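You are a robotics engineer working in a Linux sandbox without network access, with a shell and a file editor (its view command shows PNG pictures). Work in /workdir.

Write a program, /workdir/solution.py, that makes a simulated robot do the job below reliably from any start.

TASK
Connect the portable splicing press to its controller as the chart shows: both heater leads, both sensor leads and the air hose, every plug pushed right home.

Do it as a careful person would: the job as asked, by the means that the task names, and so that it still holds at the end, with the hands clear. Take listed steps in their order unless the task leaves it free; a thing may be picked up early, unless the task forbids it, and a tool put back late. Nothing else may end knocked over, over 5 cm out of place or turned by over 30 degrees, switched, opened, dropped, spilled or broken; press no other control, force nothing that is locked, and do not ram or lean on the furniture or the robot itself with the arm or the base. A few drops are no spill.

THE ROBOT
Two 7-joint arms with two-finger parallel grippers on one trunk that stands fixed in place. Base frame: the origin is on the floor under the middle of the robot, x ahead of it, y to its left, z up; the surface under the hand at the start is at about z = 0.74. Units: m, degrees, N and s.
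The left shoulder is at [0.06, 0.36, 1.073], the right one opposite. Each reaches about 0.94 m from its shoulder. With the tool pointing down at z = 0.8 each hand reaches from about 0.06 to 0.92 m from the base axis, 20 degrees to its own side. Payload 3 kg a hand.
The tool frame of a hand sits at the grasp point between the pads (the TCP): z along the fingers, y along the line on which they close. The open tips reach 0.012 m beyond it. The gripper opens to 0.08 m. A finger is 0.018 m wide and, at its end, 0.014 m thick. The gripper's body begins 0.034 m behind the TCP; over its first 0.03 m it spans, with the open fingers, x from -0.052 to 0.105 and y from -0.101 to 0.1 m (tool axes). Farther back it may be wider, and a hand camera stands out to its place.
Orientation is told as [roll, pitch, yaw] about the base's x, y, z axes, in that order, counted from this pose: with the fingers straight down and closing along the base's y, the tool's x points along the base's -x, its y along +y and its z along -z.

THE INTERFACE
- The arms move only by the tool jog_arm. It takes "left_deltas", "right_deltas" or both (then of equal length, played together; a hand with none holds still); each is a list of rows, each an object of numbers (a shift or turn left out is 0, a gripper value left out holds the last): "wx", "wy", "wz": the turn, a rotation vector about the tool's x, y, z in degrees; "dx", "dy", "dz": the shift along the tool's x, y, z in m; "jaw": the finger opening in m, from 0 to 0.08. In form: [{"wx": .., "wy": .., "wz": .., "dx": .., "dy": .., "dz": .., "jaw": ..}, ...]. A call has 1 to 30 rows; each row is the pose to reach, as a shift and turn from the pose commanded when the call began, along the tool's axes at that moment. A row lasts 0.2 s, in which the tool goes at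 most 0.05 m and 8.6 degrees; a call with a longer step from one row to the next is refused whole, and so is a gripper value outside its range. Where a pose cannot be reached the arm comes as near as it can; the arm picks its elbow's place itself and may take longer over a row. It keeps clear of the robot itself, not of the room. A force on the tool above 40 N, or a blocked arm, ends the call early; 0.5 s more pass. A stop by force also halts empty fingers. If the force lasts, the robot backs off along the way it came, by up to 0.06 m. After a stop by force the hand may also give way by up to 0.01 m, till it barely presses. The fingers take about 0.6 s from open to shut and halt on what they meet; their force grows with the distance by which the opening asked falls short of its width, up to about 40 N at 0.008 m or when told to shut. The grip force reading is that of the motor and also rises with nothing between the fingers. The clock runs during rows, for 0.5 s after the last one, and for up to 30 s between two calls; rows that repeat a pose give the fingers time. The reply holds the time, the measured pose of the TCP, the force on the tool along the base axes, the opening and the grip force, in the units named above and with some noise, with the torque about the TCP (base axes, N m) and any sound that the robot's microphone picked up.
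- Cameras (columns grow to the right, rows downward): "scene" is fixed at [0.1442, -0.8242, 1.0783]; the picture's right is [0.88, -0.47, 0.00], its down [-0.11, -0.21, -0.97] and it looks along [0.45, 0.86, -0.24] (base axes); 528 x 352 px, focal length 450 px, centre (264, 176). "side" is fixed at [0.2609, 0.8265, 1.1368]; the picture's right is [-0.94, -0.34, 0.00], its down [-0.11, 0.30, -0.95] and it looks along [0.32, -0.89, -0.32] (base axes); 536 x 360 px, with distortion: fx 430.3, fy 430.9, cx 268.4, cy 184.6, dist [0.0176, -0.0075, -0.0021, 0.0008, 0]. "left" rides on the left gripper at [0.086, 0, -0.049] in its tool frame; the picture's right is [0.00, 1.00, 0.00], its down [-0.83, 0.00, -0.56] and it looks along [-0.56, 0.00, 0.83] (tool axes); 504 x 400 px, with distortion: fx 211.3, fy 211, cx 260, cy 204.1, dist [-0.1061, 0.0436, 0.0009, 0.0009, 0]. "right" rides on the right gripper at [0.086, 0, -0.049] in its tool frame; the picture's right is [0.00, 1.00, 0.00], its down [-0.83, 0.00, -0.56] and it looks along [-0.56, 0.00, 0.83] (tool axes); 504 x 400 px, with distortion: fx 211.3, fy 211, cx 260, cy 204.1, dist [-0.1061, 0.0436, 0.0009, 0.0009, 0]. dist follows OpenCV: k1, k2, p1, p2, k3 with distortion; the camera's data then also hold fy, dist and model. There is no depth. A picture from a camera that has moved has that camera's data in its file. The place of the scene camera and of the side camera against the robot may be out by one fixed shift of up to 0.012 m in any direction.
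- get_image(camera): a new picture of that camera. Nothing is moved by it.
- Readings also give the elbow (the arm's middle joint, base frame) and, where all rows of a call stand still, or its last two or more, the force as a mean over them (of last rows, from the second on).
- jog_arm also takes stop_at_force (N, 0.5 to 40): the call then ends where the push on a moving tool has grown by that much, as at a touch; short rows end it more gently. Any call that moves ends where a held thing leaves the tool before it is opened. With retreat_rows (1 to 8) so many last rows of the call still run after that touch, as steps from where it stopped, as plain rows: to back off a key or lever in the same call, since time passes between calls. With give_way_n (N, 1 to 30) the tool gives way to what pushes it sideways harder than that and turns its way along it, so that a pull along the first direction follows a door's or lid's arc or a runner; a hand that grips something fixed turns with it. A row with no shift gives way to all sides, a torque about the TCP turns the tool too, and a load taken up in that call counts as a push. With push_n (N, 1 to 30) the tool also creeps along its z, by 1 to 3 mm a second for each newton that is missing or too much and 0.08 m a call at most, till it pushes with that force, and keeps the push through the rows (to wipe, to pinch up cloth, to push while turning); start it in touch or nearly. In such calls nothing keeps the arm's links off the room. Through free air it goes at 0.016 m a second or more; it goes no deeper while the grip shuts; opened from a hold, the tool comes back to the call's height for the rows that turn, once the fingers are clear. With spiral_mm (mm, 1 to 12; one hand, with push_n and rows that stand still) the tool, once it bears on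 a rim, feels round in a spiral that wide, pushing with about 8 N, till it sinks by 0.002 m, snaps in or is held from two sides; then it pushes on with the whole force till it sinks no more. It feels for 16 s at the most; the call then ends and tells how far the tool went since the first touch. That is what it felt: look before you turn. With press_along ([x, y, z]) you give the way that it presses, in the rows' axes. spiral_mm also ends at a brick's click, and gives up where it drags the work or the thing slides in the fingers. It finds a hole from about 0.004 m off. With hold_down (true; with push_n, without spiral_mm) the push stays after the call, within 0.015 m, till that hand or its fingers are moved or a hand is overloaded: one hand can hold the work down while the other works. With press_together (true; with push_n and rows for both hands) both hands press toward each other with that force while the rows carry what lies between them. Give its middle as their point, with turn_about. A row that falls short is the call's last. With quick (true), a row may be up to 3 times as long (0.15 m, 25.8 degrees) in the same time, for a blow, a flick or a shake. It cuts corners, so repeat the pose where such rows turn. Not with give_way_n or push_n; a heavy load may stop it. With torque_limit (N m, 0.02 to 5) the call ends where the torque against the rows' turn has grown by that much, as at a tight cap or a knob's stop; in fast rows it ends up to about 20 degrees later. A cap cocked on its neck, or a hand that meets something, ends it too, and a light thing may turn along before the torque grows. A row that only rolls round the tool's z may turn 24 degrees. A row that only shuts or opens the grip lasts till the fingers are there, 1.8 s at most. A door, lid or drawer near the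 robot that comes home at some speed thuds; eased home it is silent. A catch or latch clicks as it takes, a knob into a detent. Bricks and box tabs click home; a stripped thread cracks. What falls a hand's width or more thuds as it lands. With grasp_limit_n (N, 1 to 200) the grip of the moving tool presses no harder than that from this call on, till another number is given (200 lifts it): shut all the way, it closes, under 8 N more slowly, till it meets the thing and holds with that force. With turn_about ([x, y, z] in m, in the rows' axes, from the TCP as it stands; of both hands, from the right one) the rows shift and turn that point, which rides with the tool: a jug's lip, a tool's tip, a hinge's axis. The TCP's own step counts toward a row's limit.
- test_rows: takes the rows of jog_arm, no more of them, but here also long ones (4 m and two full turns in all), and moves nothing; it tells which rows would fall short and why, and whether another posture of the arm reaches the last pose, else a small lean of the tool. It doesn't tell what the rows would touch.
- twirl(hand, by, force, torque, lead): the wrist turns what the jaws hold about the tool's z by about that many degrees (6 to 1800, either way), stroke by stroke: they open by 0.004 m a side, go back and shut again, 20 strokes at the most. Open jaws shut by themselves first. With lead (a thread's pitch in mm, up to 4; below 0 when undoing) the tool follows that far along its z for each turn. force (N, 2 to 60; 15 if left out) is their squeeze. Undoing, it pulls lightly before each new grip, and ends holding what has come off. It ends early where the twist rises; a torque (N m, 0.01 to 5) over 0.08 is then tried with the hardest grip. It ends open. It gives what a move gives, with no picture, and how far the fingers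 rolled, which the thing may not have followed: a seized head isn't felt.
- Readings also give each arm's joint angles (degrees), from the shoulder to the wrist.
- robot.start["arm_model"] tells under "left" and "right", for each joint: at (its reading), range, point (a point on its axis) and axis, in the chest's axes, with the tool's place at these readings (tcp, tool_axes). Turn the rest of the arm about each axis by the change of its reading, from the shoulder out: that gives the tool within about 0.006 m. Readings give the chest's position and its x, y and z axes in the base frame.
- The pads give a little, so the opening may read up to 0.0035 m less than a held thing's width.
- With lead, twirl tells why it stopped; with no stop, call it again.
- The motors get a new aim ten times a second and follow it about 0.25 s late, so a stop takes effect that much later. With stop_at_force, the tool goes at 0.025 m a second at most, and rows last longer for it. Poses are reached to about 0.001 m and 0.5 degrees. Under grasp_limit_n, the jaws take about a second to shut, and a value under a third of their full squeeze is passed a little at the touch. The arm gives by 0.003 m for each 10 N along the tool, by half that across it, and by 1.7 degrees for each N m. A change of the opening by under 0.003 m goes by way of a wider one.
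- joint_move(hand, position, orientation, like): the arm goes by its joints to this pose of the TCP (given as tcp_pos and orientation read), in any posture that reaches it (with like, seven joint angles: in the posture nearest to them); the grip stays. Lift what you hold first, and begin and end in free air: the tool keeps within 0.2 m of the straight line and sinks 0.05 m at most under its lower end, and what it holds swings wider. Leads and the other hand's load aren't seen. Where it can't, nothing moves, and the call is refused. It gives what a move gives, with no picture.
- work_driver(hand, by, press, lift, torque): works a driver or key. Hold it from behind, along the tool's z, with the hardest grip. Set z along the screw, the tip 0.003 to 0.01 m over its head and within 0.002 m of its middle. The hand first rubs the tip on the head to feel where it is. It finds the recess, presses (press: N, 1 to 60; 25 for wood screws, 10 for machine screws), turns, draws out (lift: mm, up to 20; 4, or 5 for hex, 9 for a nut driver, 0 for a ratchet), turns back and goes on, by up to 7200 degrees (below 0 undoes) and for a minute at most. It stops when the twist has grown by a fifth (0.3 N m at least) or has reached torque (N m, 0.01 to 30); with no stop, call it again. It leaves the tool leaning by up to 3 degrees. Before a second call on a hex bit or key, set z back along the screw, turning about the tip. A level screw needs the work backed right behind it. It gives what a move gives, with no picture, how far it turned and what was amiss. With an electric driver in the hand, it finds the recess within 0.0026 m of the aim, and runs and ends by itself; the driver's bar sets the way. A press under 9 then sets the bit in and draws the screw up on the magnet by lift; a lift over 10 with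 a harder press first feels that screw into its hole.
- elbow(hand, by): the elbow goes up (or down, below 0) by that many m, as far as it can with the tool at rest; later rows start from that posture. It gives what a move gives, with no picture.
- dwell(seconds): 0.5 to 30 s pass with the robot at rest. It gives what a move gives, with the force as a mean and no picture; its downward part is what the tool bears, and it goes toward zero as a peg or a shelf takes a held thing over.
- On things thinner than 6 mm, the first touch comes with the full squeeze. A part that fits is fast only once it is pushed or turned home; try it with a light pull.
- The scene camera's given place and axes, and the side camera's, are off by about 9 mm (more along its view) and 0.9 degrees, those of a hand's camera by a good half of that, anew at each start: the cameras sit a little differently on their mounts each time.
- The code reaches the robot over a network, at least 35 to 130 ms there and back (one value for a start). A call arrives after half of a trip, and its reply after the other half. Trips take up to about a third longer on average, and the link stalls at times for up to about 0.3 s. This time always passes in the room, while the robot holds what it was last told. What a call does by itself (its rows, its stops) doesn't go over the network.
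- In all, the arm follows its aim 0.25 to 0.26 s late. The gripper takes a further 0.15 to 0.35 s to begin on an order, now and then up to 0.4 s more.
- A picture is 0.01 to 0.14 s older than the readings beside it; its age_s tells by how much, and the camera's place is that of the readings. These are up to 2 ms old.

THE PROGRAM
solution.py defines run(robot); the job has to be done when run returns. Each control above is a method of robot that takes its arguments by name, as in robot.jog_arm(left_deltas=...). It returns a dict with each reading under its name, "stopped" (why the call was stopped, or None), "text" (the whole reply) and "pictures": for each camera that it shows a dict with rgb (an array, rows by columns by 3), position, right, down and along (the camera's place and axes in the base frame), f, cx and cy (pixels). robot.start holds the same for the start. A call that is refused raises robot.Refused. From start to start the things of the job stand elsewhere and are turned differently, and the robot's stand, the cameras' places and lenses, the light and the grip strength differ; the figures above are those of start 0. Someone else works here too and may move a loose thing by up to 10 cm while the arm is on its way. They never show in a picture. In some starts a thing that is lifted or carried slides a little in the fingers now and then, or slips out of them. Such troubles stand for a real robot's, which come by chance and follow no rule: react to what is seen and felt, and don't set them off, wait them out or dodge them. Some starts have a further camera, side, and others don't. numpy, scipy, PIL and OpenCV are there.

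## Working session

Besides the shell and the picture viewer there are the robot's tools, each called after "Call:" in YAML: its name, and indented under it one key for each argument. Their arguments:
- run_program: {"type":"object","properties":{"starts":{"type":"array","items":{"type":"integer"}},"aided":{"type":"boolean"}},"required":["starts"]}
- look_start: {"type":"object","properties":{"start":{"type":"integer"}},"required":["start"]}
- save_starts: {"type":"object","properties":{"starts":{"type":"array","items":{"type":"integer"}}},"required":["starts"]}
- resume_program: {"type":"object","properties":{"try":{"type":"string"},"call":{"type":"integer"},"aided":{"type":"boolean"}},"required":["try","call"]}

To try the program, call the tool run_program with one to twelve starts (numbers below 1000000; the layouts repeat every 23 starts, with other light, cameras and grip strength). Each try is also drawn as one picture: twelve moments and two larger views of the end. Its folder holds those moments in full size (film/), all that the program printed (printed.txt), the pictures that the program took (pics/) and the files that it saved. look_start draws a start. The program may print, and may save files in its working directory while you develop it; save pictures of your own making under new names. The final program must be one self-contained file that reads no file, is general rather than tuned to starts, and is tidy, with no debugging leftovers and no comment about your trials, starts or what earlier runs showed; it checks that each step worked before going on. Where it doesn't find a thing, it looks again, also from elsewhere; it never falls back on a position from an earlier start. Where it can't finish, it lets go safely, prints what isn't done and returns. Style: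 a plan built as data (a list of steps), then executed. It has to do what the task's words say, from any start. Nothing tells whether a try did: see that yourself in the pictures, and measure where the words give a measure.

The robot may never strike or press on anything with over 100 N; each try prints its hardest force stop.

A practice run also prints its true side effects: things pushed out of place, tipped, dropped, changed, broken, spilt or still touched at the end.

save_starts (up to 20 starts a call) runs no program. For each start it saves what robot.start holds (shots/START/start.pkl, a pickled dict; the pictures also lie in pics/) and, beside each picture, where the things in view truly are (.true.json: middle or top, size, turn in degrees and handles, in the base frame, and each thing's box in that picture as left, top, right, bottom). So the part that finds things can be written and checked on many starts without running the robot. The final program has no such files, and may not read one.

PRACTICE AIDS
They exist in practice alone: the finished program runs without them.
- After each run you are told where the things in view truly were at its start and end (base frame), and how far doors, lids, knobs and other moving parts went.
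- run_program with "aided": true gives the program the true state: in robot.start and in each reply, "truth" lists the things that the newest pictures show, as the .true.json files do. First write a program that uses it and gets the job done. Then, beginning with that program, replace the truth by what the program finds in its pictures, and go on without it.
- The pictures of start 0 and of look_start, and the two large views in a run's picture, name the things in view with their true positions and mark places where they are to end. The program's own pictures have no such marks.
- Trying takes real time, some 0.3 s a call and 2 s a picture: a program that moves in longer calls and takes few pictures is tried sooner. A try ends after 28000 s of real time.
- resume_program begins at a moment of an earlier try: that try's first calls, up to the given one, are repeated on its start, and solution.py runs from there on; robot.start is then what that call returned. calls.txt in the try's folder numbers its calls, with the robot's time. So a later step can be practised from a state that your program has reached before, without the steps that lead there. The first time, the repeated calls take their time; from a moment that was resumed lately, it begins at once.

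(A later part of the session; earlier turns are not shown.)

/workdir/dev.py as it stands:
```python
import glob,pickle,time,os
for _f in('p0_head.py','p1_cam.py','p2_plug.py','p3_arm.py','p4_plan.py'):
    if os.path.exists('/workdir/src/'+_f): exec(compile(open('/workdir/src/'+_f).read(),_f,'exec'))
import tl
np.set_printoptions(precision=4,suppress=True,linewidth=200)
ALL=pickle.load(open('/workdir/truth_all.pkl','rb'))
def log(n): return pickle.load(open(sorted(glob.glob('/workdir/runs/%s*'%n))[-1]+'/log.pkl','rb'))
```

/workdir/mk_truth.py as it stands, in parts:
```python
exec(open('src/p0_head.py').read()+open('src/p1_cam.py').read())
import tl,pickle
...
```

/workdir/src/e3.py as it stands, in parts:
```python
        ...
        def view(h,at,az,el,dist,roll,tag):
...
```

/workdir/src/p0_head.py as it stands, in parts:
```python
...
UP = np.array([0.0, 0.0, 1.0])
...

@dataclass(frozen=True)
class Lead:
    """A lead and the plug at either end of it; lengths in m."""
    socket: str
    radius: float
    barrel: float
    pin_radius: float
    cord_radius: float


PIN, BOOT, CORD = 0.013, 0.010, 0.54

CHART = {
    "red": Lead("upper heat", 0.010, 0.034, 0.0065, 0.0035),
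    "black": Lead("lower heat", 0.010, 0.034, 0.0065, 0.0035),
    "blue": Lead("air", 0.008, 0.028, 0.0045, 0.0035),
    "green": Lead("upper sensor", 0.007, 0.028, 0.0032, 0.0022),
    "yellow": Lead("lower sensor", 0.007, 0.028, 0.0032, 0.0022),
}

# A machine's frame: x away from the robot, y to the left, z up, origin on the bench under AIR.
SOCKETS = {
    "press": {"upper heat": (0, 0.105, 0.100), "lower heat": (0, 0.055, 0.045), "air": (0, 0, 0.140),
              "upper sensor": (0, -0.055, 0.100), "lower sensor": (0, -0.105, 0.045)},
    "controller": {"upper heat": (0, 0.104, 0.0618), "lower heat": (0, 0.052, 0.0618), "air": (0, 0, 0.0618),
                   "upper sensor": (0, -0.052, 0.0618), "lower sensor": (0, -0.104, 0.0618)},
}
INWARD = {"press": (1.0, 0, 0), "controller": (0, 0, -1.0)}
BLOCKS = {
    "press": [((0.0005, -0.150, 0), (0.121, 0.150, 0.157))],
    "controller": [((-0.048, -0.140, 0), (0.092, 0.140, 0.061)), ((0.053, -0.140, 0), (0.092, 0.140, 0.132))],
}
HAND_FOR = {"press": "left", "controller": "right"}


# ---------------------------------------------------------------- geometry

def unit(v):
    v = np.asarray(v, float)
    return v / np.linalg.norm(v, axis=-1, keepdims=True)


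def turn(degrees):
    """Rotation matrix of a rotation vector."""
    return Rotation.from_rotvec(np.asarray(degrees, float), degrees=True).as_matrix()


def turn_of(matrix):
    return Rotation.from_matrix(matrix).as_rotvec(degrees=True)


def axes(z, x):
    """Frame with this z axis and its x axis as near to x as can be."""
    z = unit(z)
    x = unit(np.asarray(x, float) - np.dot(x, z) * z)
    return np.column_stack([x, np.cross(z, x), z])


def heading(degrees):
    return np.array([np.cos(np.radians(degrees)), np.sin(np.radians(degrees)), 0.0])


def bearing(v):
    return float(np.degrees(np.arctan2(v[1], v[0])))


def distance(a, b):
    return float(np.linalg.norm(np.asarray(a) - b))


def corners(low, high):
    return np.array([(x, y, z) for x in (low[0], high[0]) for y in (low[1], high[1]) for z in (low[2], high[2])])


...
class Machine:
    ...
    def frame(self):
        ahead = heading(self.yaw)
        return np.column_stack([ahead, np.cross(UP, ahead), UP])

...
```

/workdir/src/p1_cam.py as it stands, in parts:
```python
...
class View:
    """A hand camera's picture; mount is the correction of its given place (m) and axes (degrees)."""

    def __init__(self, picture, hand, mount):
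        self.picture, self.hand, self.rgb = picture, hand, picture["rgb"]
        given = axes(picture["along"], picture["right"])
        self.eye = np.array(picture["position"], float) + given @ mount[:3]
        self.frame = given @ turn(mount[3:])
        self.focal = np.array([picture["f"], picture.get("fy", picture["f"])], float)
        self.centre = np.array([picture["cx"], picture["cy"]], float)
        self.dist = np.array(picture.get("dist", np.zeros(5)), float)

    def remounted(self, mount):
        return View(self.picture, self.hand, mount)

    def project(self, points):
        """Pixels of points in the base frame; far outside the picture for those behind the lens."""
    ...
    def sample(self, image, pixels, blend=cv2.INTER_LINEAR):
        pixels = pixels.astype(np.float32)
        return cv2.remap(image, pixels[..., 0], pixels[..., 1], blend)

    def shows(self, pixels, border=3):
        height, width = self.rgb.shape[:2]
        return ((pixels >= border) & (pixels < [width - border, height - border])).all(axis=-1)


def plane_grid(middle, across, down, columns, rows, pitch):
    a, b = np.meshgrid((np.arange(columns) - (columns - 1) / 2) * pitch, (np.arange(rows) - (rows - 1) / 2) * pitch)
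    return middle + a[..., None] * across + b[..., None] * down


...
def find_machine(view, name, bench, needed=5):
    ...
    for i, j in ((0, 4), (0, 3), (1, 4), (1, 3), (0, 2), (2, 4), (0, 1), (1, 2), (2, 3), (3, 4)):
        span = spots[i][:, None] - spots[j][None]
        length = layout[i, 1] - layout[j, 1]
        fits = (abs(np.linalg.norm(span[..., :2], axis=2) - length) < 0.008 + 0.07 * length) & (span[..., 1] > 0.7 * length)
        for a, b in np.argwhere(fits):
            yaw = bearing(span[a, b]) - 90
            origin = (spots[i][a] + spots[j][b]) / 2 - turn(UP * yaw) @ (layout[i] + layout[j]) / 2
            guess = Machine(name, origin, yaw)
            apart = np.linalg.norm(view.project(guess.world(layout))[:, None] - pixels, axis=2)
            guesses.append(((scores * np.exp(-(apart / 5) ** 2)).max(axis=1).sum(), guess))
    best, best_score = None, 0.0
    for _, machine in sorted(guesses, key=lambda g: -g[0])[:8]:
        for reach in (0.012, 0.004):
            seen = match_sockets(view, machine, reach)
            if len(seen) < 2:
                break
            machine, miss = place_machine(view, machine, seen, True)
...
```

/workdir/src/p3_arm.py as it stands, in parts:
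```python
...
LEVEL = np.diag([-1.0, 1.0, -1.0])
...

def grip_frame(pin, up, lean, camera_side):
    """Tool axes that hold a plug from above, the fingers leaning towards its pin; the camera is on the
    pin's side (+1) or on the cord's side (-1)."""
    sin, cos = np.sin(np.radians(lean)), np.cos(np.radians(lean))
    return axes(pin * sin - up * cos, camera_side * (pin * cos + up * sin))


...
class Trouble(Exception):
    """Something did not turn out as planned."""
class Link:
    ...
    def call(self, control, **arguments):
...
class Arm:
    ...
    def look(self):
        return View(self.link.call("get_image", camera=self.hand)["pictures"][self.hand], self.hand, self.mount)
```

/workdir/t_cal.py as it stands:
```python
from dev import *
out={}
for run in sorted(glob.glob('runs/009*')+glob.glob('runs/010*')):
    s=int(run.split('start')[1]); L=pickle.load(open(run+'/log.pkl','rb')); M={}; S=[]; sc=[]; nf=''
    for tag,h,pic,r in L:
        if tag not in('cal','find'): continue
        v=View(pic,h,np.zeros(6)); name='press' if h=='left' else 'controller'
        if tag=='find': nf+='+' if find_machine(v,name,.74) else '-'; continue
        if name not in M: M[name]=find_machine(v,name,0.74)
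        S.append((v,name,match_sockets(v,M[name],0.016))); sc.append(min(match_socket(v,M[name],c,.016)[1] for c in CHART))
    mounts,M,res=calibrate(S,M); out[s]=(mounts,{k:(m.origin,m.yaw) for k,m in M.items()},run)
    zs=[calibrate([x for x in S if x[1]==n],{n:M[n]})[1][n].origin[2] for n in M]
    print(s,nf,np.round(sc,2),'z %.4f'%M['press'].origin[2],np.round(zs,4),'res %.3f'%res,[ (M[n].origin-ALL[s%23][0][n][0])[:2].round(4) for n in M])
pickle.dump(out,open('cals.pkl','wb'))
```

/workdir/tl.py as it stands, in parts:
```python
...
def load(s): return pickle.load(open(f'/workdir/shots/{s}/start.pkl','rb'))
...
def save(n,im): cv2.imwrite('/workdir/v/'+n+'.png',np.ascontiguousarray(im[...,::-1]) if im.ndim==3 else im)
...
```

```bash
cd /workdir; python - <<'E'
s=open('src/p0_head.py').read()
a=s.index('def corners(')
s=s[:a]+'''@dataclass
class Pose:
    position: np.ndarray
    frame: np.ndarray

    def shifted(self, by):
        return Pose(self.position + by, self.frame)

    def raised_to(self, z):
        return self.shifted(UP * max(z - self.position[2], 0.0))

    def world(self, local):
        return np.asarray(local, float) @ self.frame.T + self.position

    def local(self, points):
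        return (np.asarray(points) - self.position) @ self.frame

    def steps_to(self, other, shift, degrees):
        move, twist = other.position - self.position, turn_of(other.frame @ self.frame.T)
        count = int(max(1, np.ceil(np.linalg.norm(move) / shift), np.ceil(np.linalg.norm(twist) / degrees)))
        return [Pose(self.position + move * k / count, turn(twist * k / count) @ self.frame) for k in range(1, count + 1)]


@dataclass
class Box:
    pose: Pose
    low: tuple
    high: tuple

    def gap(self, points):
        """Distance of each point from the box, below zero inside it."""
        local = self.pose.local(points)
        out = np.maximum(np.array(self.low) - local, local - self.high)
        return np.linalg.norm(np.maximum(out, 0), axis=-1) + np.minimum(out.max(axis=-1), 0)

    def hides(self, eye, points):
        start = self.pose.local(eye)
        way = self.pose.local(points) - start + 1e-9
        a, b = (self.low - start) / way, (self.high - start) / way
        enters, leaves = np.minimum(a, b).max(axis=-1), np.maximum(a, b).min(axis=-1)
        return (enters < np.minimum(leaves, 1)) & (leaves > 0)


def standing(position, yaw):
    return Pose(np.asarray(position, float), turn(UP * yaw))


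@dataclass
class Machine:
    name: str
    origin: np.ndarray
    yaw: float

    @property
    def pose(self):
        return standing(self.origin, self.yaw)

    @property
    def inward(self):
        return self.pose.frame @ INWARD[self.name]

    def socket(self, colour):
        return self.pose.world(SOCKETS[self.name][CHART[colour].socket])

    def face_axes(self):
        left = heading(self.yaw + 90)
        return left, np.cross(self.inward, left)

    def boxes(self):
        return [Box(self.pose, low, high) for low, high in BLOCKS[self.name]]


@dataclass
class Plug:
    """The middle of a plug's barrel and the way its pin points."""
    colour: str
    middle: np.ndarray
    axis: np.ndarray

    @property
    def lead(self):
        return CHART[self.colour]

    @property
    def tip(self):
        return self.at(self.lead.barrel / 2 + PIN)

    @property
    def tail(self):
        return self.at(-self.lead.barrel / 2 - BOOT)

    def at(self, along):
        return self.middle + np.multiply.outer(along, self.axis)

    def rims(self):
        angles = np.linspace(0, 2 * np.pi, 24, endpoint=False)
        circle = np.c_[np.cos(angles), np.sin(angles), 0 * angles] @ axes(self.axis, [0.01, 0.02, 1]).T * self.lead.radius
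        return np.vstack([self.at(end * self.lead.barrel / 2) + circle for end in (-1, 1)])
'''
s=s.replace('''    socket: str
    radius''','''    socket: str
    hue: float
    radius''').replace('''Lead("upper heat", 0.010''','''Lead("upper heat", 2, 0.010''').replace('''Lead("lower heat", 0.010''','''Lead("lower heat", None, 0.010''').replace('Lead("air", ','Lead("air", 216, ').replace('Lead("upper sensor", ','Lead("upper sensor", 140, ').replace('Lead("lower sensor", ','Lead("lower sensor", 50, ')
open('src/p0_head.py','w').write(s)
s=open('src/p1_cam.py').read()
s=s.replace('guess.world(layout)','guess.pose.world(layout)')
s=s.replace('''    def __init__(self, picture, hand, mount):
        self.picture, self.hand, self.rgb = picture, hand, picture["rgb"]
''','''    def __init__(self, picture, hand, mount, fingers=()):
        self.picture, self.hand, self.fingers, self.rgb = picture, hand, list(fingers), picture["rgb"]
''').replace('return View(self.picture, self.hand, mount)','return View(self.picture, self.hand, mount, self.fingers)')
open('src/p1_cam.py','w').write(s)
s=open('src/p3_arm.py').read()
a=s.index('@dataclass\nclass Pose'); b=s.index('LEVEL =')
s=s[:a]+s[b:]
s=s.replace('''def grip_frame(''','''def own_shadow(pose, jaw):
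    """Boxes round the parts of the hand that its own camera sees."""
    boxes = [Box(pose, (-0.02, -0.2, -0.06), (0.03, 0.2, -0.029))]
    for side in (1, -1):
        for inner, outer, back, front in ((-0.004, 0.017, -0.014, 0.015), (0.003, 0.032, -0.04, -0.002)):
            low, high = sorted(side * (jaw / 2 + np.array([inner, outer])))
            boxes.append(Box(pose, (-0.012, low, back), (0.012, high, front)))
    return boxes


def grip_frame(''').replace('''        return View(self.link.call("get_image", camera=self.hand)["pictures"][self.hand], self.hand, self.mount)''','''        picture = self.link.call("get_image", camera=self.hand)["pictures"][self.hand]
        return View(picture, self.hand, self.mount, own_shadow(self.pose, self.width))''')
open('src/p3_arm.py','w').write(s)
E
cat > src/p2_plug.py <<'E'


# ---------------------------------------------------------------- finding the leads

def disc(radius):
    return cv2.getStructuringElement(cv2.MORPH_ELLIPSE, (2 * int(round(radius)) + 1,) * 2)


def distance_from(mask, pitch):
    return cv2.distanceTransform((~mask).astype(np.uint8), cv2.DIST_L2, 5) * pitch


class BenchMap:
    """A view redrawn from straight above at the height of the cords, with a mask for each lead.
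    Columns run along x, rows along y."""

    def __init__(self, view, middle, size, pitch, bench, obstacles):
        self.view, self.pitch, self.bench = view, pitch, bench
        grid = plane_grid(np.r_[middle[:2], bench + 0.0035], heading(0), heading(90),
                          int(size[0] / pitch), int(size[1] / pitch), pitch)
        self.corner, pixels = grid[0, 0], view.project(grid)
        hidden = np.any([box.hides(view.eye, grid[::2, ::2]) for box in obstacles + view.fingers], axis=0)
        self.seen = view.shows(pixels) & ~np.kron(hidden, np.ones((2, 2), bool))[:len(grid), :grid.shape[1]]
        if self.seen.sum() * pitch ** 2 < 0.002:
            raise Trouble("the bench is out of sight")
        rgb = view.sample(cv2.GaussianBlur(view.rgb.astype(np.float32), (0, 0), 0.4), pixels, cv2.INTER_CUBIC)
        shown = rgb[self.seen][::7]
        white = np.median(shown[shown.min(axis=1) >= np.percentile(shown.min(axis=1), 60)], axis=0)
        hue, saturation, value = cv2.split(cv2.cvtColor(np.maximum(rgb / white, 1e-3), cv2.COLOR_RGB2HSV))
        light = cv2.morphologyEx(value * self.seen, cv2.MORPH_CLOSE, np.ones((int(0.04 / pitch),) * 2))
        light = np.clip(cv2.blur(light, (int(0.01 / pitch),) * 2), 0.6, 1.05)
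        bare = cv2.morphologyEx((self.seen & (saturation < 0.2) & (value > 0.55)).astype(np.uint8), cv2.MORPH_OPEN,
                                np.ones((int(0.012 / pitch),) * 2))
        self.top = np.zeros_like(bare)
        cv2.fillConvexPoly(self.top, cv2.convexHull(cv2.findNonZero(bare)), 1)
        self.top = self.top.astype(bool)
        usable = self.seen & self.top
        self.masks = {colour: usable & (saturation > 0.32) & (value > 0.25) & (abs((hue - lead.hue + 180) % 360 - 180) < 20)
                      for colour, lead in CHART.items() if lead.hue is not None}
        self.dark = usable & (saturation <= 0.32) & (value < 0.6 * light)
        self.masks["black"] = self.dark & (distance_from(~self.seen, pitch) > 0.004)

    def cells(self, points):
        """Where points of the room show in the map, as (column, row)."""
        way = np.asarray(points) - self.view.eye
        flat = self.view.eye + way * ((self.corner[2] - self.view.eye[2]) / np.minimum(way[..., 2:], -1e-3))
        return (flat - self.corner)[..., :2] / self.pitch

    def spots(self, cells, height):
        """The points at this height over the bench that show at these cells."""
        way = self.corner + np.insert(np.asarray(cells, float) * self.pitch, 2, 0, axis=-1) - self.view.eye
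        return self.view.eye + way * ((self.bench + height - self.view.eye[2]) / way[..., 2:])

    def read(self, layer, points):
        cells = np.clip(np.round(self.cells(points)).astype(int), 0, np.array(layer.shape[::-1]) - 1)
        return layer[cells[..., 1], cells[..., 0]]

    def silhouette(self, plug):
        cells = self.cells(plug.rims())
        return cells[cv2.convexHull(cells.astype(np.float32), returnPoints=False)[:, 0]]

    def likeness(self, plug):
        """How well a barrel in this place fills its colour's mask and leaves the surroundings empty."""
        hull = self.silhouette(plug)
        first = np.maximum(hull.min(axis=0) - 0.004 / self.pitch, 0).astype(int)
        last = np.maximum(hull.max(axis=0) + 0.004 / self.pitch, 0).astype(int)
        window = self.masks[plug.colour][first[1]:last[1], first[0]:last[0]]
        if min(window.shape) < 2:
            return 0.0
        drawn = cv2.fillConvexPoly(np.zeros(window.shape, np.uint8), np.round((hull - first) * 16).astype(np.int32), 1, shift=4)
        around = cv2.dilate(drawn, disc(0.004 / self.pitch)) > drawn
        return float(window[drawn > 0].sum() / max(cv2.contourArea(hull.astype(np.float32)), drawn.sum(), 1)
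                     - window[around].sum() / max(around.sum(), 1))

    def cord_end(self, plug):
        """How much the plug's rear looks like a black boot with a cord behind it."""
        boot = self.read(self.dark, plug.tail + np.outer([0.001, 0.003, 0.005], plug.axis)).mean()
        fan = np.array([heading(bearing(plug.axis) + 180 + a) for a in range(-40, 41, 4)])
        level = np.r_[plug.tail[:2], (plug.tail[2] + self.corner[2]) / 2]
        cord = np.mean([self.read(self.masks[plug.colour], level + far * fan).max() for far in (0.008, 0.013, 0.018)])
        return float(boot + cord)

    def edge(self, plug):
        """Outline points of the colour's mask near the barrel."""
        contours = cv2.findContours(self.masks[plug.colour].astype(np.uint8), cv2.RETR_LIST, cv2.CHAIN_APPROX_NONE)[0]
        points = np.vstack([np.zeros((0, 1, 2)), *contours])[:, 0]
        points = points[abs(outside(self.silhouette(plug), points)) < 0.004 / self.pitch]
        return points[distance_from(~self.seen, self.pitch)[points[:, 1].astype(int), points[:, 0].astype(int)] > 0.002]

    def plugs(self, colour):
        """Every plug of this colour, the likeliest first."""
        lead, found = CHART[colour], []
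        filled = cv2.morphologyEx(self.masks[colour].astype(np.uint8), cv2.MORPH_CLOSE, disc(0.001 / self.pitch))
        thick = cv2.morphologyEx(filled, cv2.MORPH_OPEN, disc(0.7 * lead.radius / self.pitch))
        _, _, sizes, centres = cv2.connectedComponentsWithStats(thick)
        for size, centre in zip(sizes[1:, 4], centres[1:]):
            if not 0.5 < size * self.pitch ** 2 / (2 * lead.radius * lead.barrel) < 5:
                continue
            middle = self.spots(centre, lead.radius)
            plug = fit_plug([self], max((Plug(colour, middle, heading(a)) for a in range(0, 180, 15)), key=self.likeness))
            plug = max(plug, replace(plug, axis=-plug.axis), key=self.cord_end)
            if self.likeness(plug) > 0.55 and self.cord_end(plug) > 0.6:
                found.append(plug)
        return sorted(found, key=lambda plug: -self.likeness(plug))


def outside(hull, points):
    """How far points lie outside a convex outline, below zero inside it."""
    sides = unit(np.roll(hull, -1, axis=0) - hull)
    normals = sides[:, ::-1] * [1, -1]
    return (points @ normals.T - (hull * normals).sum(axis=1)).max(axis=1)


def fit_plug(maps, guess, flat=True):
    """Fit the barrel's outline to the edges in these maps; flat keeps it lying on the bench."""
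    def moved(x):
        rise, pitch = (0, 0) if flat else x[3:5]
        middle = np.r_[guess.middle[:2] + x[:2] / 1000, maps[0].bench + guess.lead.radius + rise / 1000]
        return Plug(guess.colour, middle, unit(heading(bearing(guess.axis) + x[2]) + UP * np.radians(pitch)))

    def misses(x, edges):
        plug, rows = moved(x), [x * np.r_[0.01, 0.01, 0.01, 0.1, 0.05, np.ones(len(maps))]]
        for k, (top, edge) in enumerate(zip(maps, edges)):
            pixel = distance(top.view.eye, plug.middle) / top.view.focal[0] / top.pitch
            rows.append(outside(top.silhouette(plug), edge) / pixel - x[5 + k])
        return np.concatenate(rows)

    x = np.zeros(5 + len(maps))
    for scale in (1.0, 0.4):
        edges = [top.edge(moved(x)) for top in maps]
        x = least_squares(lambda y: misses(y - 100, edges), x + 100, loss="cauchy", f_scale=scale, diff_step=1e-4,
                          max_nfev=25).x - 100
    return moved(x)
E
cat > t_plug.py <<'E'
from dev import *
import sys
C=pickle.load(open('cals.pkl','rb')); ims=[]; E1=[];E2=[];E3=[]
def mkview(l,mounts):
    tag,h,pic,r=l; pose=Pose(np.array(r[h+'_tcp_pos']),Rotation.from_euler('xyz',r[h+'_orientation'],degrees=True).as_matrix()@LEVEL)
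    return View(pic,h,mounts[h],own_shadow(pose,r[h+'_gripper_width']))
COL=dict(red=(255,0,0),black=(0,0,0),blue=(0,0,255),green=(0,200,0),yellow=(255,255,0))
def draw(t,plugs=()):
    im=np.full(t.seen.shape+(3,),120,np.uint8); im[t.top]=170; im[t.seen&t.top]=230; im[t.dark]=70
    for c,m in t.masks.items(): im[m]=COL[c]
    for p in plugs:
        cv2.polylines(im,[t.silhouette(p).round().astype(np.int32)],True,(255,0,255)); cv2.line(im,*[tuple(t.cells(q).round().astype(int).tolist()) for q in(p.middle,p.at(0.035))],(255,0,255))
    return np.ascontiguousarray(im.transpose(1,0,2)[::-1,::-1])
def err(p,T):
    c=p.at((PIN-BOOT)/2); t,u=min(T,key=lambda t:distance(t[0],c)); d=(c-t)*1e3
    return np.array([d@u,d@np.cross(UP,u),d[2],(bearing(p.axis)-bearing(u)+180)%360-180,np.degrees(p.axis[2]-u[2])])
if __name__=='__main__':
  for s,(mounts,M,run) in C.items():
    M={k:Machine(k,*v) for k,v in M.items()}; obs=[b for m in M.values() for b in m.boxes()]; P=ALL[s%23][1]
    for l in pickle.load(open(run+'/log.pkl','rb')):
        if l[0]=='overview':
            v=mkview(l,mounts); t0=time.process_time(); over=BenchMap(v,v.eye+[0.16,0,0],(0.48,0.72),0.001,0.74,obs); t1=time.process_time()
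            F={c:over.plugs(c) for c in CHART}; ims.append(draw(over,sum(F.values(),[])))
            print(s,l[1],'%.2f %.2f'%(t1-t0,time.process_time()-t1),{c[:3]:[(round(over.likeness(p),2),round(over.cord_end(p),1)) for p in F[c]] for c in F})
            for c in F:
                for p in F[c]:
                    e=err(p,P[c]); E1.append(e)
                    if abs(e).max()>4: print('   over',c,e.round(1))
        if l[0].startswith('hover'):
            c=l[0][6:]; v=mkview(l,mounts)
            if not F[c]: print('   NONE',c); continue
            g=min(F[c],key=lambda p:distance(p.middle,v.eye)); near=BenchMap(v,g.middle,(0.2,0.2),0.0005,0.74,obs); f=near.plugs(c)
            if not f: print('   not near',c); continue
            E2.append(err(f[0],P[c])); p=fit_plug([near,over],f[0],False); E3.append(err(p,P[c]))
            if abs(E2[-1]).max()>3 or abs(E3[-1]).max()>3: print('   near',c,E2[-1].round(1),E3[-1].round(1))
  for E in(E1,E2,E3): print(len(E),np.median(E,0).round(2),np.percentile(np.abs(E),90,axis=0).round(2))
  tl.save('a',tl.grid(ims[:12],3)); tl.save('b',tl.grid(ims[12:],3))
E
python t_cal.py >/dev/null; python t_plug.py
```

```text
23 left 0.17 0.17 {'red': [(0.88, 1.7)], 'bla': [(0.8, 2.0)], 'blu': [(0.9, 1.3)], 'gre': [(0.71, 1.7)], 'yel': [(0.87, 1.7)]}
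   near black [-1.6  0.   0.  -1.1  0. ] [-0.7  0.2  0.7 -2.5 -6.6]
   near blue [ 3.8 -0.5  0.  -1.3  0. ] [  3.1  -0.6  -1.8  -1.9 -14.6]
   near green [ 2.8 -0.8  0.  -1.7  0. ] [ 1.2 -0.8 -0.2 -5.3 -9.7]
   near yellow [ 3.4  0.1  0.  -0.   0. ] [ -0.    0.7   1.8  -4.3 -11. ]
23 right 0.17 0.19 {'red': [(0.8, 1.0)], 'bla': [], 'blu': [(0.9, 1.3)], 'gre': [(0.73, 2.0)], 'yel': [(0.86, 1.7)]}
   NONE black
   near green [-1. -1.  0.  1. -0.] [-1.4 -1.  -3.2  0.9  2.3]
   near yellow [-0.  -1.1  0.  -0.4 -0. ] [-0.4 -1.1 -3.  -0.5  2.3]
24 left 0.16 0.15 {'red': [(0.94, 1.3)], 'bla': [(0.77, 2.0)], 'blu': [(0.89, 1.3)], 'gre': [(0.81, 1.7)], 'yel': [(0.9, 1.3)]}
   over green [-586.1   14.     0.   178.9    0. ]
   near red [ 1.  -0.5  0.  -1.1  0. ] [ 0.  -0.4 -0.1 -2.9 -6.4]
   near black [-3.9  0.8  0.  -1.6  0. ] [-0.5  0.1 -3.7 -0.9  7.3]
   near blue [1.1 0.7 0.  0.5 0. ] [  0.5   0.5  -2.3  -1.5 -14.6]
   near yellow [ 1.9 -0.6  0.  -2.5  0. ] [-0.1 -0.4  0.4 -4.1 -8.8]
24 right 0.17 0.20 {'red': [(0.91, 1.7)], 'bla': [(0.79, 2.0)], 'blu': [(0.89, 1.3)], 'gre': [(0.75, 1.7)], 'yel': [(0.81, 1.3)]}
   near black [ 1.6 -0.1  0.   0.4 -0. ] [ 1.  -0.1 -3.7  0.2  3.5]
25 left 0.16 0.19 {'red': [(0.89, 1.3)], 'bla': [(0.78, 2.0)], 'blu': [(0.94, 1.3)], 'gre': [(0.81, 1.7)], 'yel': []}
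   near red [2.5 0.4 0.  1.  0. ] [  0.4   0.5   1.1   0.1 -11.1]
   near black [-1.5  1.3  0.  -4.8  0. ] [-3.3  1.7  3.3 -4.1 -8.5]
   near blue [3.4 0.2 0.  0.3 0. ] [ -0.3   0.6   2.5  -2.2 -15.2]
   near green [ 2.7  0.3  0.  -0.1  0. ] [ 1.  -0.9 -3.   4.8 11.5]
   NONE yellow
25 right 0.16 0.21 {'red': [(0.91, 1.7)], 'bla': [(0.85, 2.0)], 'blu': [(0.86, 1.7)], 'gre': [(0.73, 2.0)], 'yel': [(0.85, 1.3)]}
   near blue [-0.9 -0.1  0.   0.6  2.4] [-0.9 -0.1  0.1  0.7  3.5]
   near green [ 0.4 -1.3  0.  -1.2 -0. ] [ 0.9 -1.3  3.6 -1.  -0.8]
26 left 0.16 0.18 {'red': [(0.87, 1.7)], 'bla': [(0.78, 2.0)], 'blu': [(0.86, 1.7)], 'gre': [(0.83, 1.7)], 'yel': [(0.83, 1.3)]}
   near red [ 0.8 -0.2  0.   0.3  0. ] [ 1.2 -0.3 -1.9 -0.  -9.1]
   near black [-1.5 -0.5  0.   0.2  0. ] [ 2.8 -0.7 -3.6  0.3  1.8]
   near green [ 1.5 -0.7  0.  -0.9  0. ] [-0.2 -0.6  0.1 -1.5 -8.7]
   near yellow [ 3.2 -0.5  0.  -0.9  2.5] [ 2.5 -0.5 -1.3 -1.  -8.1]
26 right 0.17 0.18 {'red': [(0.9, 1.3)], 'bla': [(0.77, 2.0)], 'blu': [(0.57, 1.3)], 'gre': [(0.86, 1.7)], 'yel': [(0.89, 1.7)]}
   near blue [-0.4  1.2  0.   0.8 -0. ] [-0.6  1.2 -1.7  0.9 -3.1]
   near yellow [-0.1  0.4  0.  -2.  -0. ] [ 0.1  0.4  0.7 -2.  -5.1]
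28 left 0.16 0.15 {'red': [(0.88, 1.7)], 'bla': [(0.76, 2.0)], 'blu': [(0.92, 1.3)], 'gre': [(0.83, 1.7)], 'yel': [(0.82, 1.7)]}
   near red [ 2.5 -0.3  0.  -0.4  0. ] [  2.   -0.5  -1.2  -1.8 -11.5]
   near black [-1.8 -0.2  0.  -1.5  0. ] [ 0.6 -0.5 -1.4 -2.  -3.2]
   near blue [ 3.  -0.8  0.  -1.7  0. ] [ -0.4  -0.3   1.8  -4.7 -16.9]
   near green [ 3.4 -0.9  0.  -1.6  0. ] [ -0.3  -0.4   1.7  -4.1 -10.3]
   near yellow [ 3.5 -0.2  0.  -1.7  0. ] [  0.1   0.2   1.5  -3.7 -10.9]
28 right 0.16 0.20 {'red': [(0.91, 1.7)], 'bla': [(0.81, 2.0)], 'blu': [(0.75, 1.0)], 'gre': [(0.74, 2.0)], 'yel': [(0.89, 1.7)]}
30 left 0.14 0.16 {'red': [(0.9, 1.3)], 'bla': [(0.79, 2.0)], 'blu': [(0.83, 1.3)], 'gre': [(0.79, 2.0)], 'yel': [(0.93, 1.3)]}
   near red [1.1 0.7 0.  1.  0. ] [ -0.    0.7  -0.1   0.2 -10.7]
   near black [-2.6  0.4  0.  -1.3  0. ] [-0.5  0.2 -0.8 -2.2 -4.3]
   near blue [2.  0.6 0.  2.3 0. ] [  0.6   0.4  -0.6   0.2 -15.9]
   near green [ 2.1 -0.3  0.  -3.   0. ] [ -0.5   0.    0.9  -5.2 -10.1]
   near yellow [ 2.5  0.7  0.  -0.   0. ] [ 0.2  0.8  0.7 -1.9 -8.4]
32 left 0.16 0.16 {'red': [(0.89, 1.7)], 'bla': [(0.8, 2.0)], 'blu': [(0.89, 1.3)], 'gre': [(0.82, 1.7)], 'yel': [(0.9, 1.7)]}
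   near red [ 0.8  0.4  0.  -0.7  0. ] [  0.1   0.4  -0.   -2.5 -11.9]
   near black [-2.   0.5  0.  -1.8  0. ] [-0.4  0.5  0.1 -3.4 -6. ]
   near green [ 1.8 -0.1  0.  -1.1  0. ] [  0.5  -0.1  -0.4  -4.  -10. ]
   near yellow [1.8 0.1 0.  0.2 0. ] [-0.3  0.3  0.9 -2.2 -9.4]
32 right 0.16 0.15 {'red': [(0.9, 1.7)], 'bla': [(0.79, 2.0)], 'blu': [(0.92, 1.3)], 'gre': [(0.73, 2.0)], 'yel': [(0.91, 1.7)]}
   near yellow [-0.   1.   0.   0.3 -0. ] [-0.2  1.   1.4  0.2  5.8]
36 left 0.17 0.22 {'red': [(0.77, 1.3)], 'bla': [(0.8, 2.0)], 'blu': [(0.86, 1.7)], 'gre': [(0.74, 1.7)], 'yel': [(0.92, 1.7)]}
   near blue [ 3.1 -0.5  0.   0.2  0. ] [ 0.1 -0.6 -0.3  0.4  1.4]
   near green [ 3.  -1.   0.  -0.9  0. ] [ 3.5 -1.2 -2.  -1.9 -8.1]
   near yellow [ 2.7 -0.1  0.   0.4  0. ] [ 0.   0.   1.  -0.6 -8.8]
36 right 0.20 0.19 {'red': [(0.83, 1.3)], 'bla': [(0.79, 2.0)], 'blu': [(0.94, 1.3)], 'gre': [(0.84, 1.7)], 'yel': [(0.94, 1.7)]}
   near red [-1.2  0.2  0.   0.5 -0. ] [-1.7  0.1 -1.   0.5  3.2]
   near black [-0.3  0.8  0.   0.2 -0. ] [-0.8  0.6 -3.6  0.2  3.6]
   near yellow [-1.   1.3  0.   0.5 -0. ] [-1.1  1.3 -0.4  0.6  3. ]
38 left 0.17 0.15 {'red': [(0.85, 1.7)], 'bla': [(0.82, 2.0)], 'blu': [(0.89, 1.3)], 'gre': [(0.82, 1.7)], 'yel': [(0.9, 1.7)]}
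   near red [ 2.2 -0.3  0.   0.2  0. ] [  0.8  -0.3   0.8  -0.8 -11.1]
   near blue [ 2.9 -1.1  0.   0.   0. ] [ -0.1  -0.6   2.1  -3.2 -12.2]
   near green [ 2.6 -0.7  0.  -0.6  0. ] [-0.3 -0.6  1.3 -1.5 -9.2]
   near yellow [ 3.2 -0.8  0.  -0.8  0. ] [ -0.4  -0.2   2.3  -3.  -10.6]
38 right 0.22 0.21 {'red': [(0.86, 1.3)], 'bla': [(0.79, 2.0)], 'blu': [(0.82, 1.3)], 'gre': [(0.69, 2.0)], 'yel': [(0.87, 1.3)]}
   over blue [-0.1  3.1 -2.   5.5 -9.6]
   near black [-0.6  0.9  0.   1.  -0. ] [-1.1  0.9 -0.5  0.7  9.4]
   near blue [-2.8  0.8 -2.  -1.1 -9.6] [-2.2  0.8  0.2 -0.8 -5.2]
   near green [-1.   1.2  0.   0.7 -0. ] [-0.9  1.2  1.9  0.7  4.3]
39 left 0.22 0.21 {'red': [(0.84, 1.7)], 'bla': [(0.81, 2.0)], 'blu': [(0.9, 1.3)], 'gre': [(0.76, 1.7)], 'yel': [(0.93, 1.7)]}
   near red [1.1 0.6 0.  0.  0. ] [ 0.   0.6  0.3 -0.8 -9.8]
   near black [-2.6  0.7  0.  -4.5  0. ] [-2.   0.9  1.3 -6.1 -8. ]
   near blue [1.7 0.6 0.  0.  0. ] [ -1.9   1.3   3.   -3.2 -13.2]
   near green [2.  0.2 0.  0.4 0. ] [ 2.5 -0.6 -4.5  2.1 14.4]
   near yellow [2.7 0.6 0.  0.7 0. ] [ -1.4   1.    2.7  -1.9 -10.1]
39 right 0.18 0.20 {'red': [(0.92, 1.3)], 'bla': [(0.83, 2.0)], 'blu': [(0.73, 1.0), (0.72, 1.0)], 'gre': [(0.79, 1.7)], 'yel': [(0.81, 1.3)]}
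   near red [ 0.9  0.3  0.   0.6 -0. ] [ 0.5  0.3 -0.3  0.5  3.2]
   near black [ 1.3 -0.1  0.   0.9 -0. ] [ 0.7 -0.1 -1.6  0.9  4. ]
41 left 0.17 0.18 {'red': [(0.81, 1.0)], 'bla': [(0.79, 2.0)], 'blu': [(0.86, 1.3)], 'gre': [(0.77, 1.7)], 'yel': [(0.74, 1.7)]}
   near red [1.1 0.8 0.  0.3 0. ] [  1.    0.8  -1.1   0.1 -10.7]
   near green [ 2.6  0.8  0.  -0.1  0. ] [ -0.1   1.    1.   -2.  -10.4]
   not near yellow
41 right 0.16 0.17 {'red': [(0.91, 1.7)], 'bla': [(0.79, 2.0)], 'blu': [(0.88, 1.7)], 'gre': [(0.74, 2.0)], 'yel': [(0.92, 1.7)]}
   near red [ 0.3 -1.2  0.  -1.2 -0. ] [-0.2 -1.2 -0.6 -1.4  3.6]
   near black [ 0.  -0.6  0.   0.8 -0. ] [-0.6 -0.6 -0.9  0.6  5.8]
   near green [-0.7 -1.1  0.  -2.4 -0. ] [-0.9 -1.1  1.5 -2.1 -8.4]
43 left 0.17 0.17 {'red': [(0.87, 1.7)], 'bla': [(0.84, 2.0)], 'blu': [(0.8, 1.7)], 'gre': [(0.81, 2.0)], 'yel': [(0.87, 1.7)]}
   near red [-0.  -0.7  0.  -2.   0. ] [ 0.4 -0.9 -1.  -2.9 -5. ]
   near black [-3.  -0.1  0.  -3.5  0. ] [-1.5 -0.1  0.3 -4.3 -5.6]
   near green [-0.7 -0.6  0.   0.1  0. ] [-1.6 -0.7 -0.6 -2.1 -9.3]
43 right 0.16 0.22 {'red': [(0.87, 1.7)], 'bla': [(0.74, 2.0)], 'blu': [(0.89, 1.7)], 'gre': [(0.79, 1.7)], 'yel': [(0.89, 1.3)]}
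   near black [ 0.4  0.4  0.  -1.2 -0. ] [ 0.1  0.4 -1.3 -1.4  4.7]
114 [-0.5   0.01  0.    0.11  0.  ] [1.98 1.72 0.   2.3  0.  ]
111 [ 0.26  0.15  0.   -0.01  0.  ] [2.97 1.2  0.   1.96 0.  ]
111 [-0.19  0.14 -0.29 -0.65 -0.97] [ 1.87  1.18  2.95  3.74 11.13]
```

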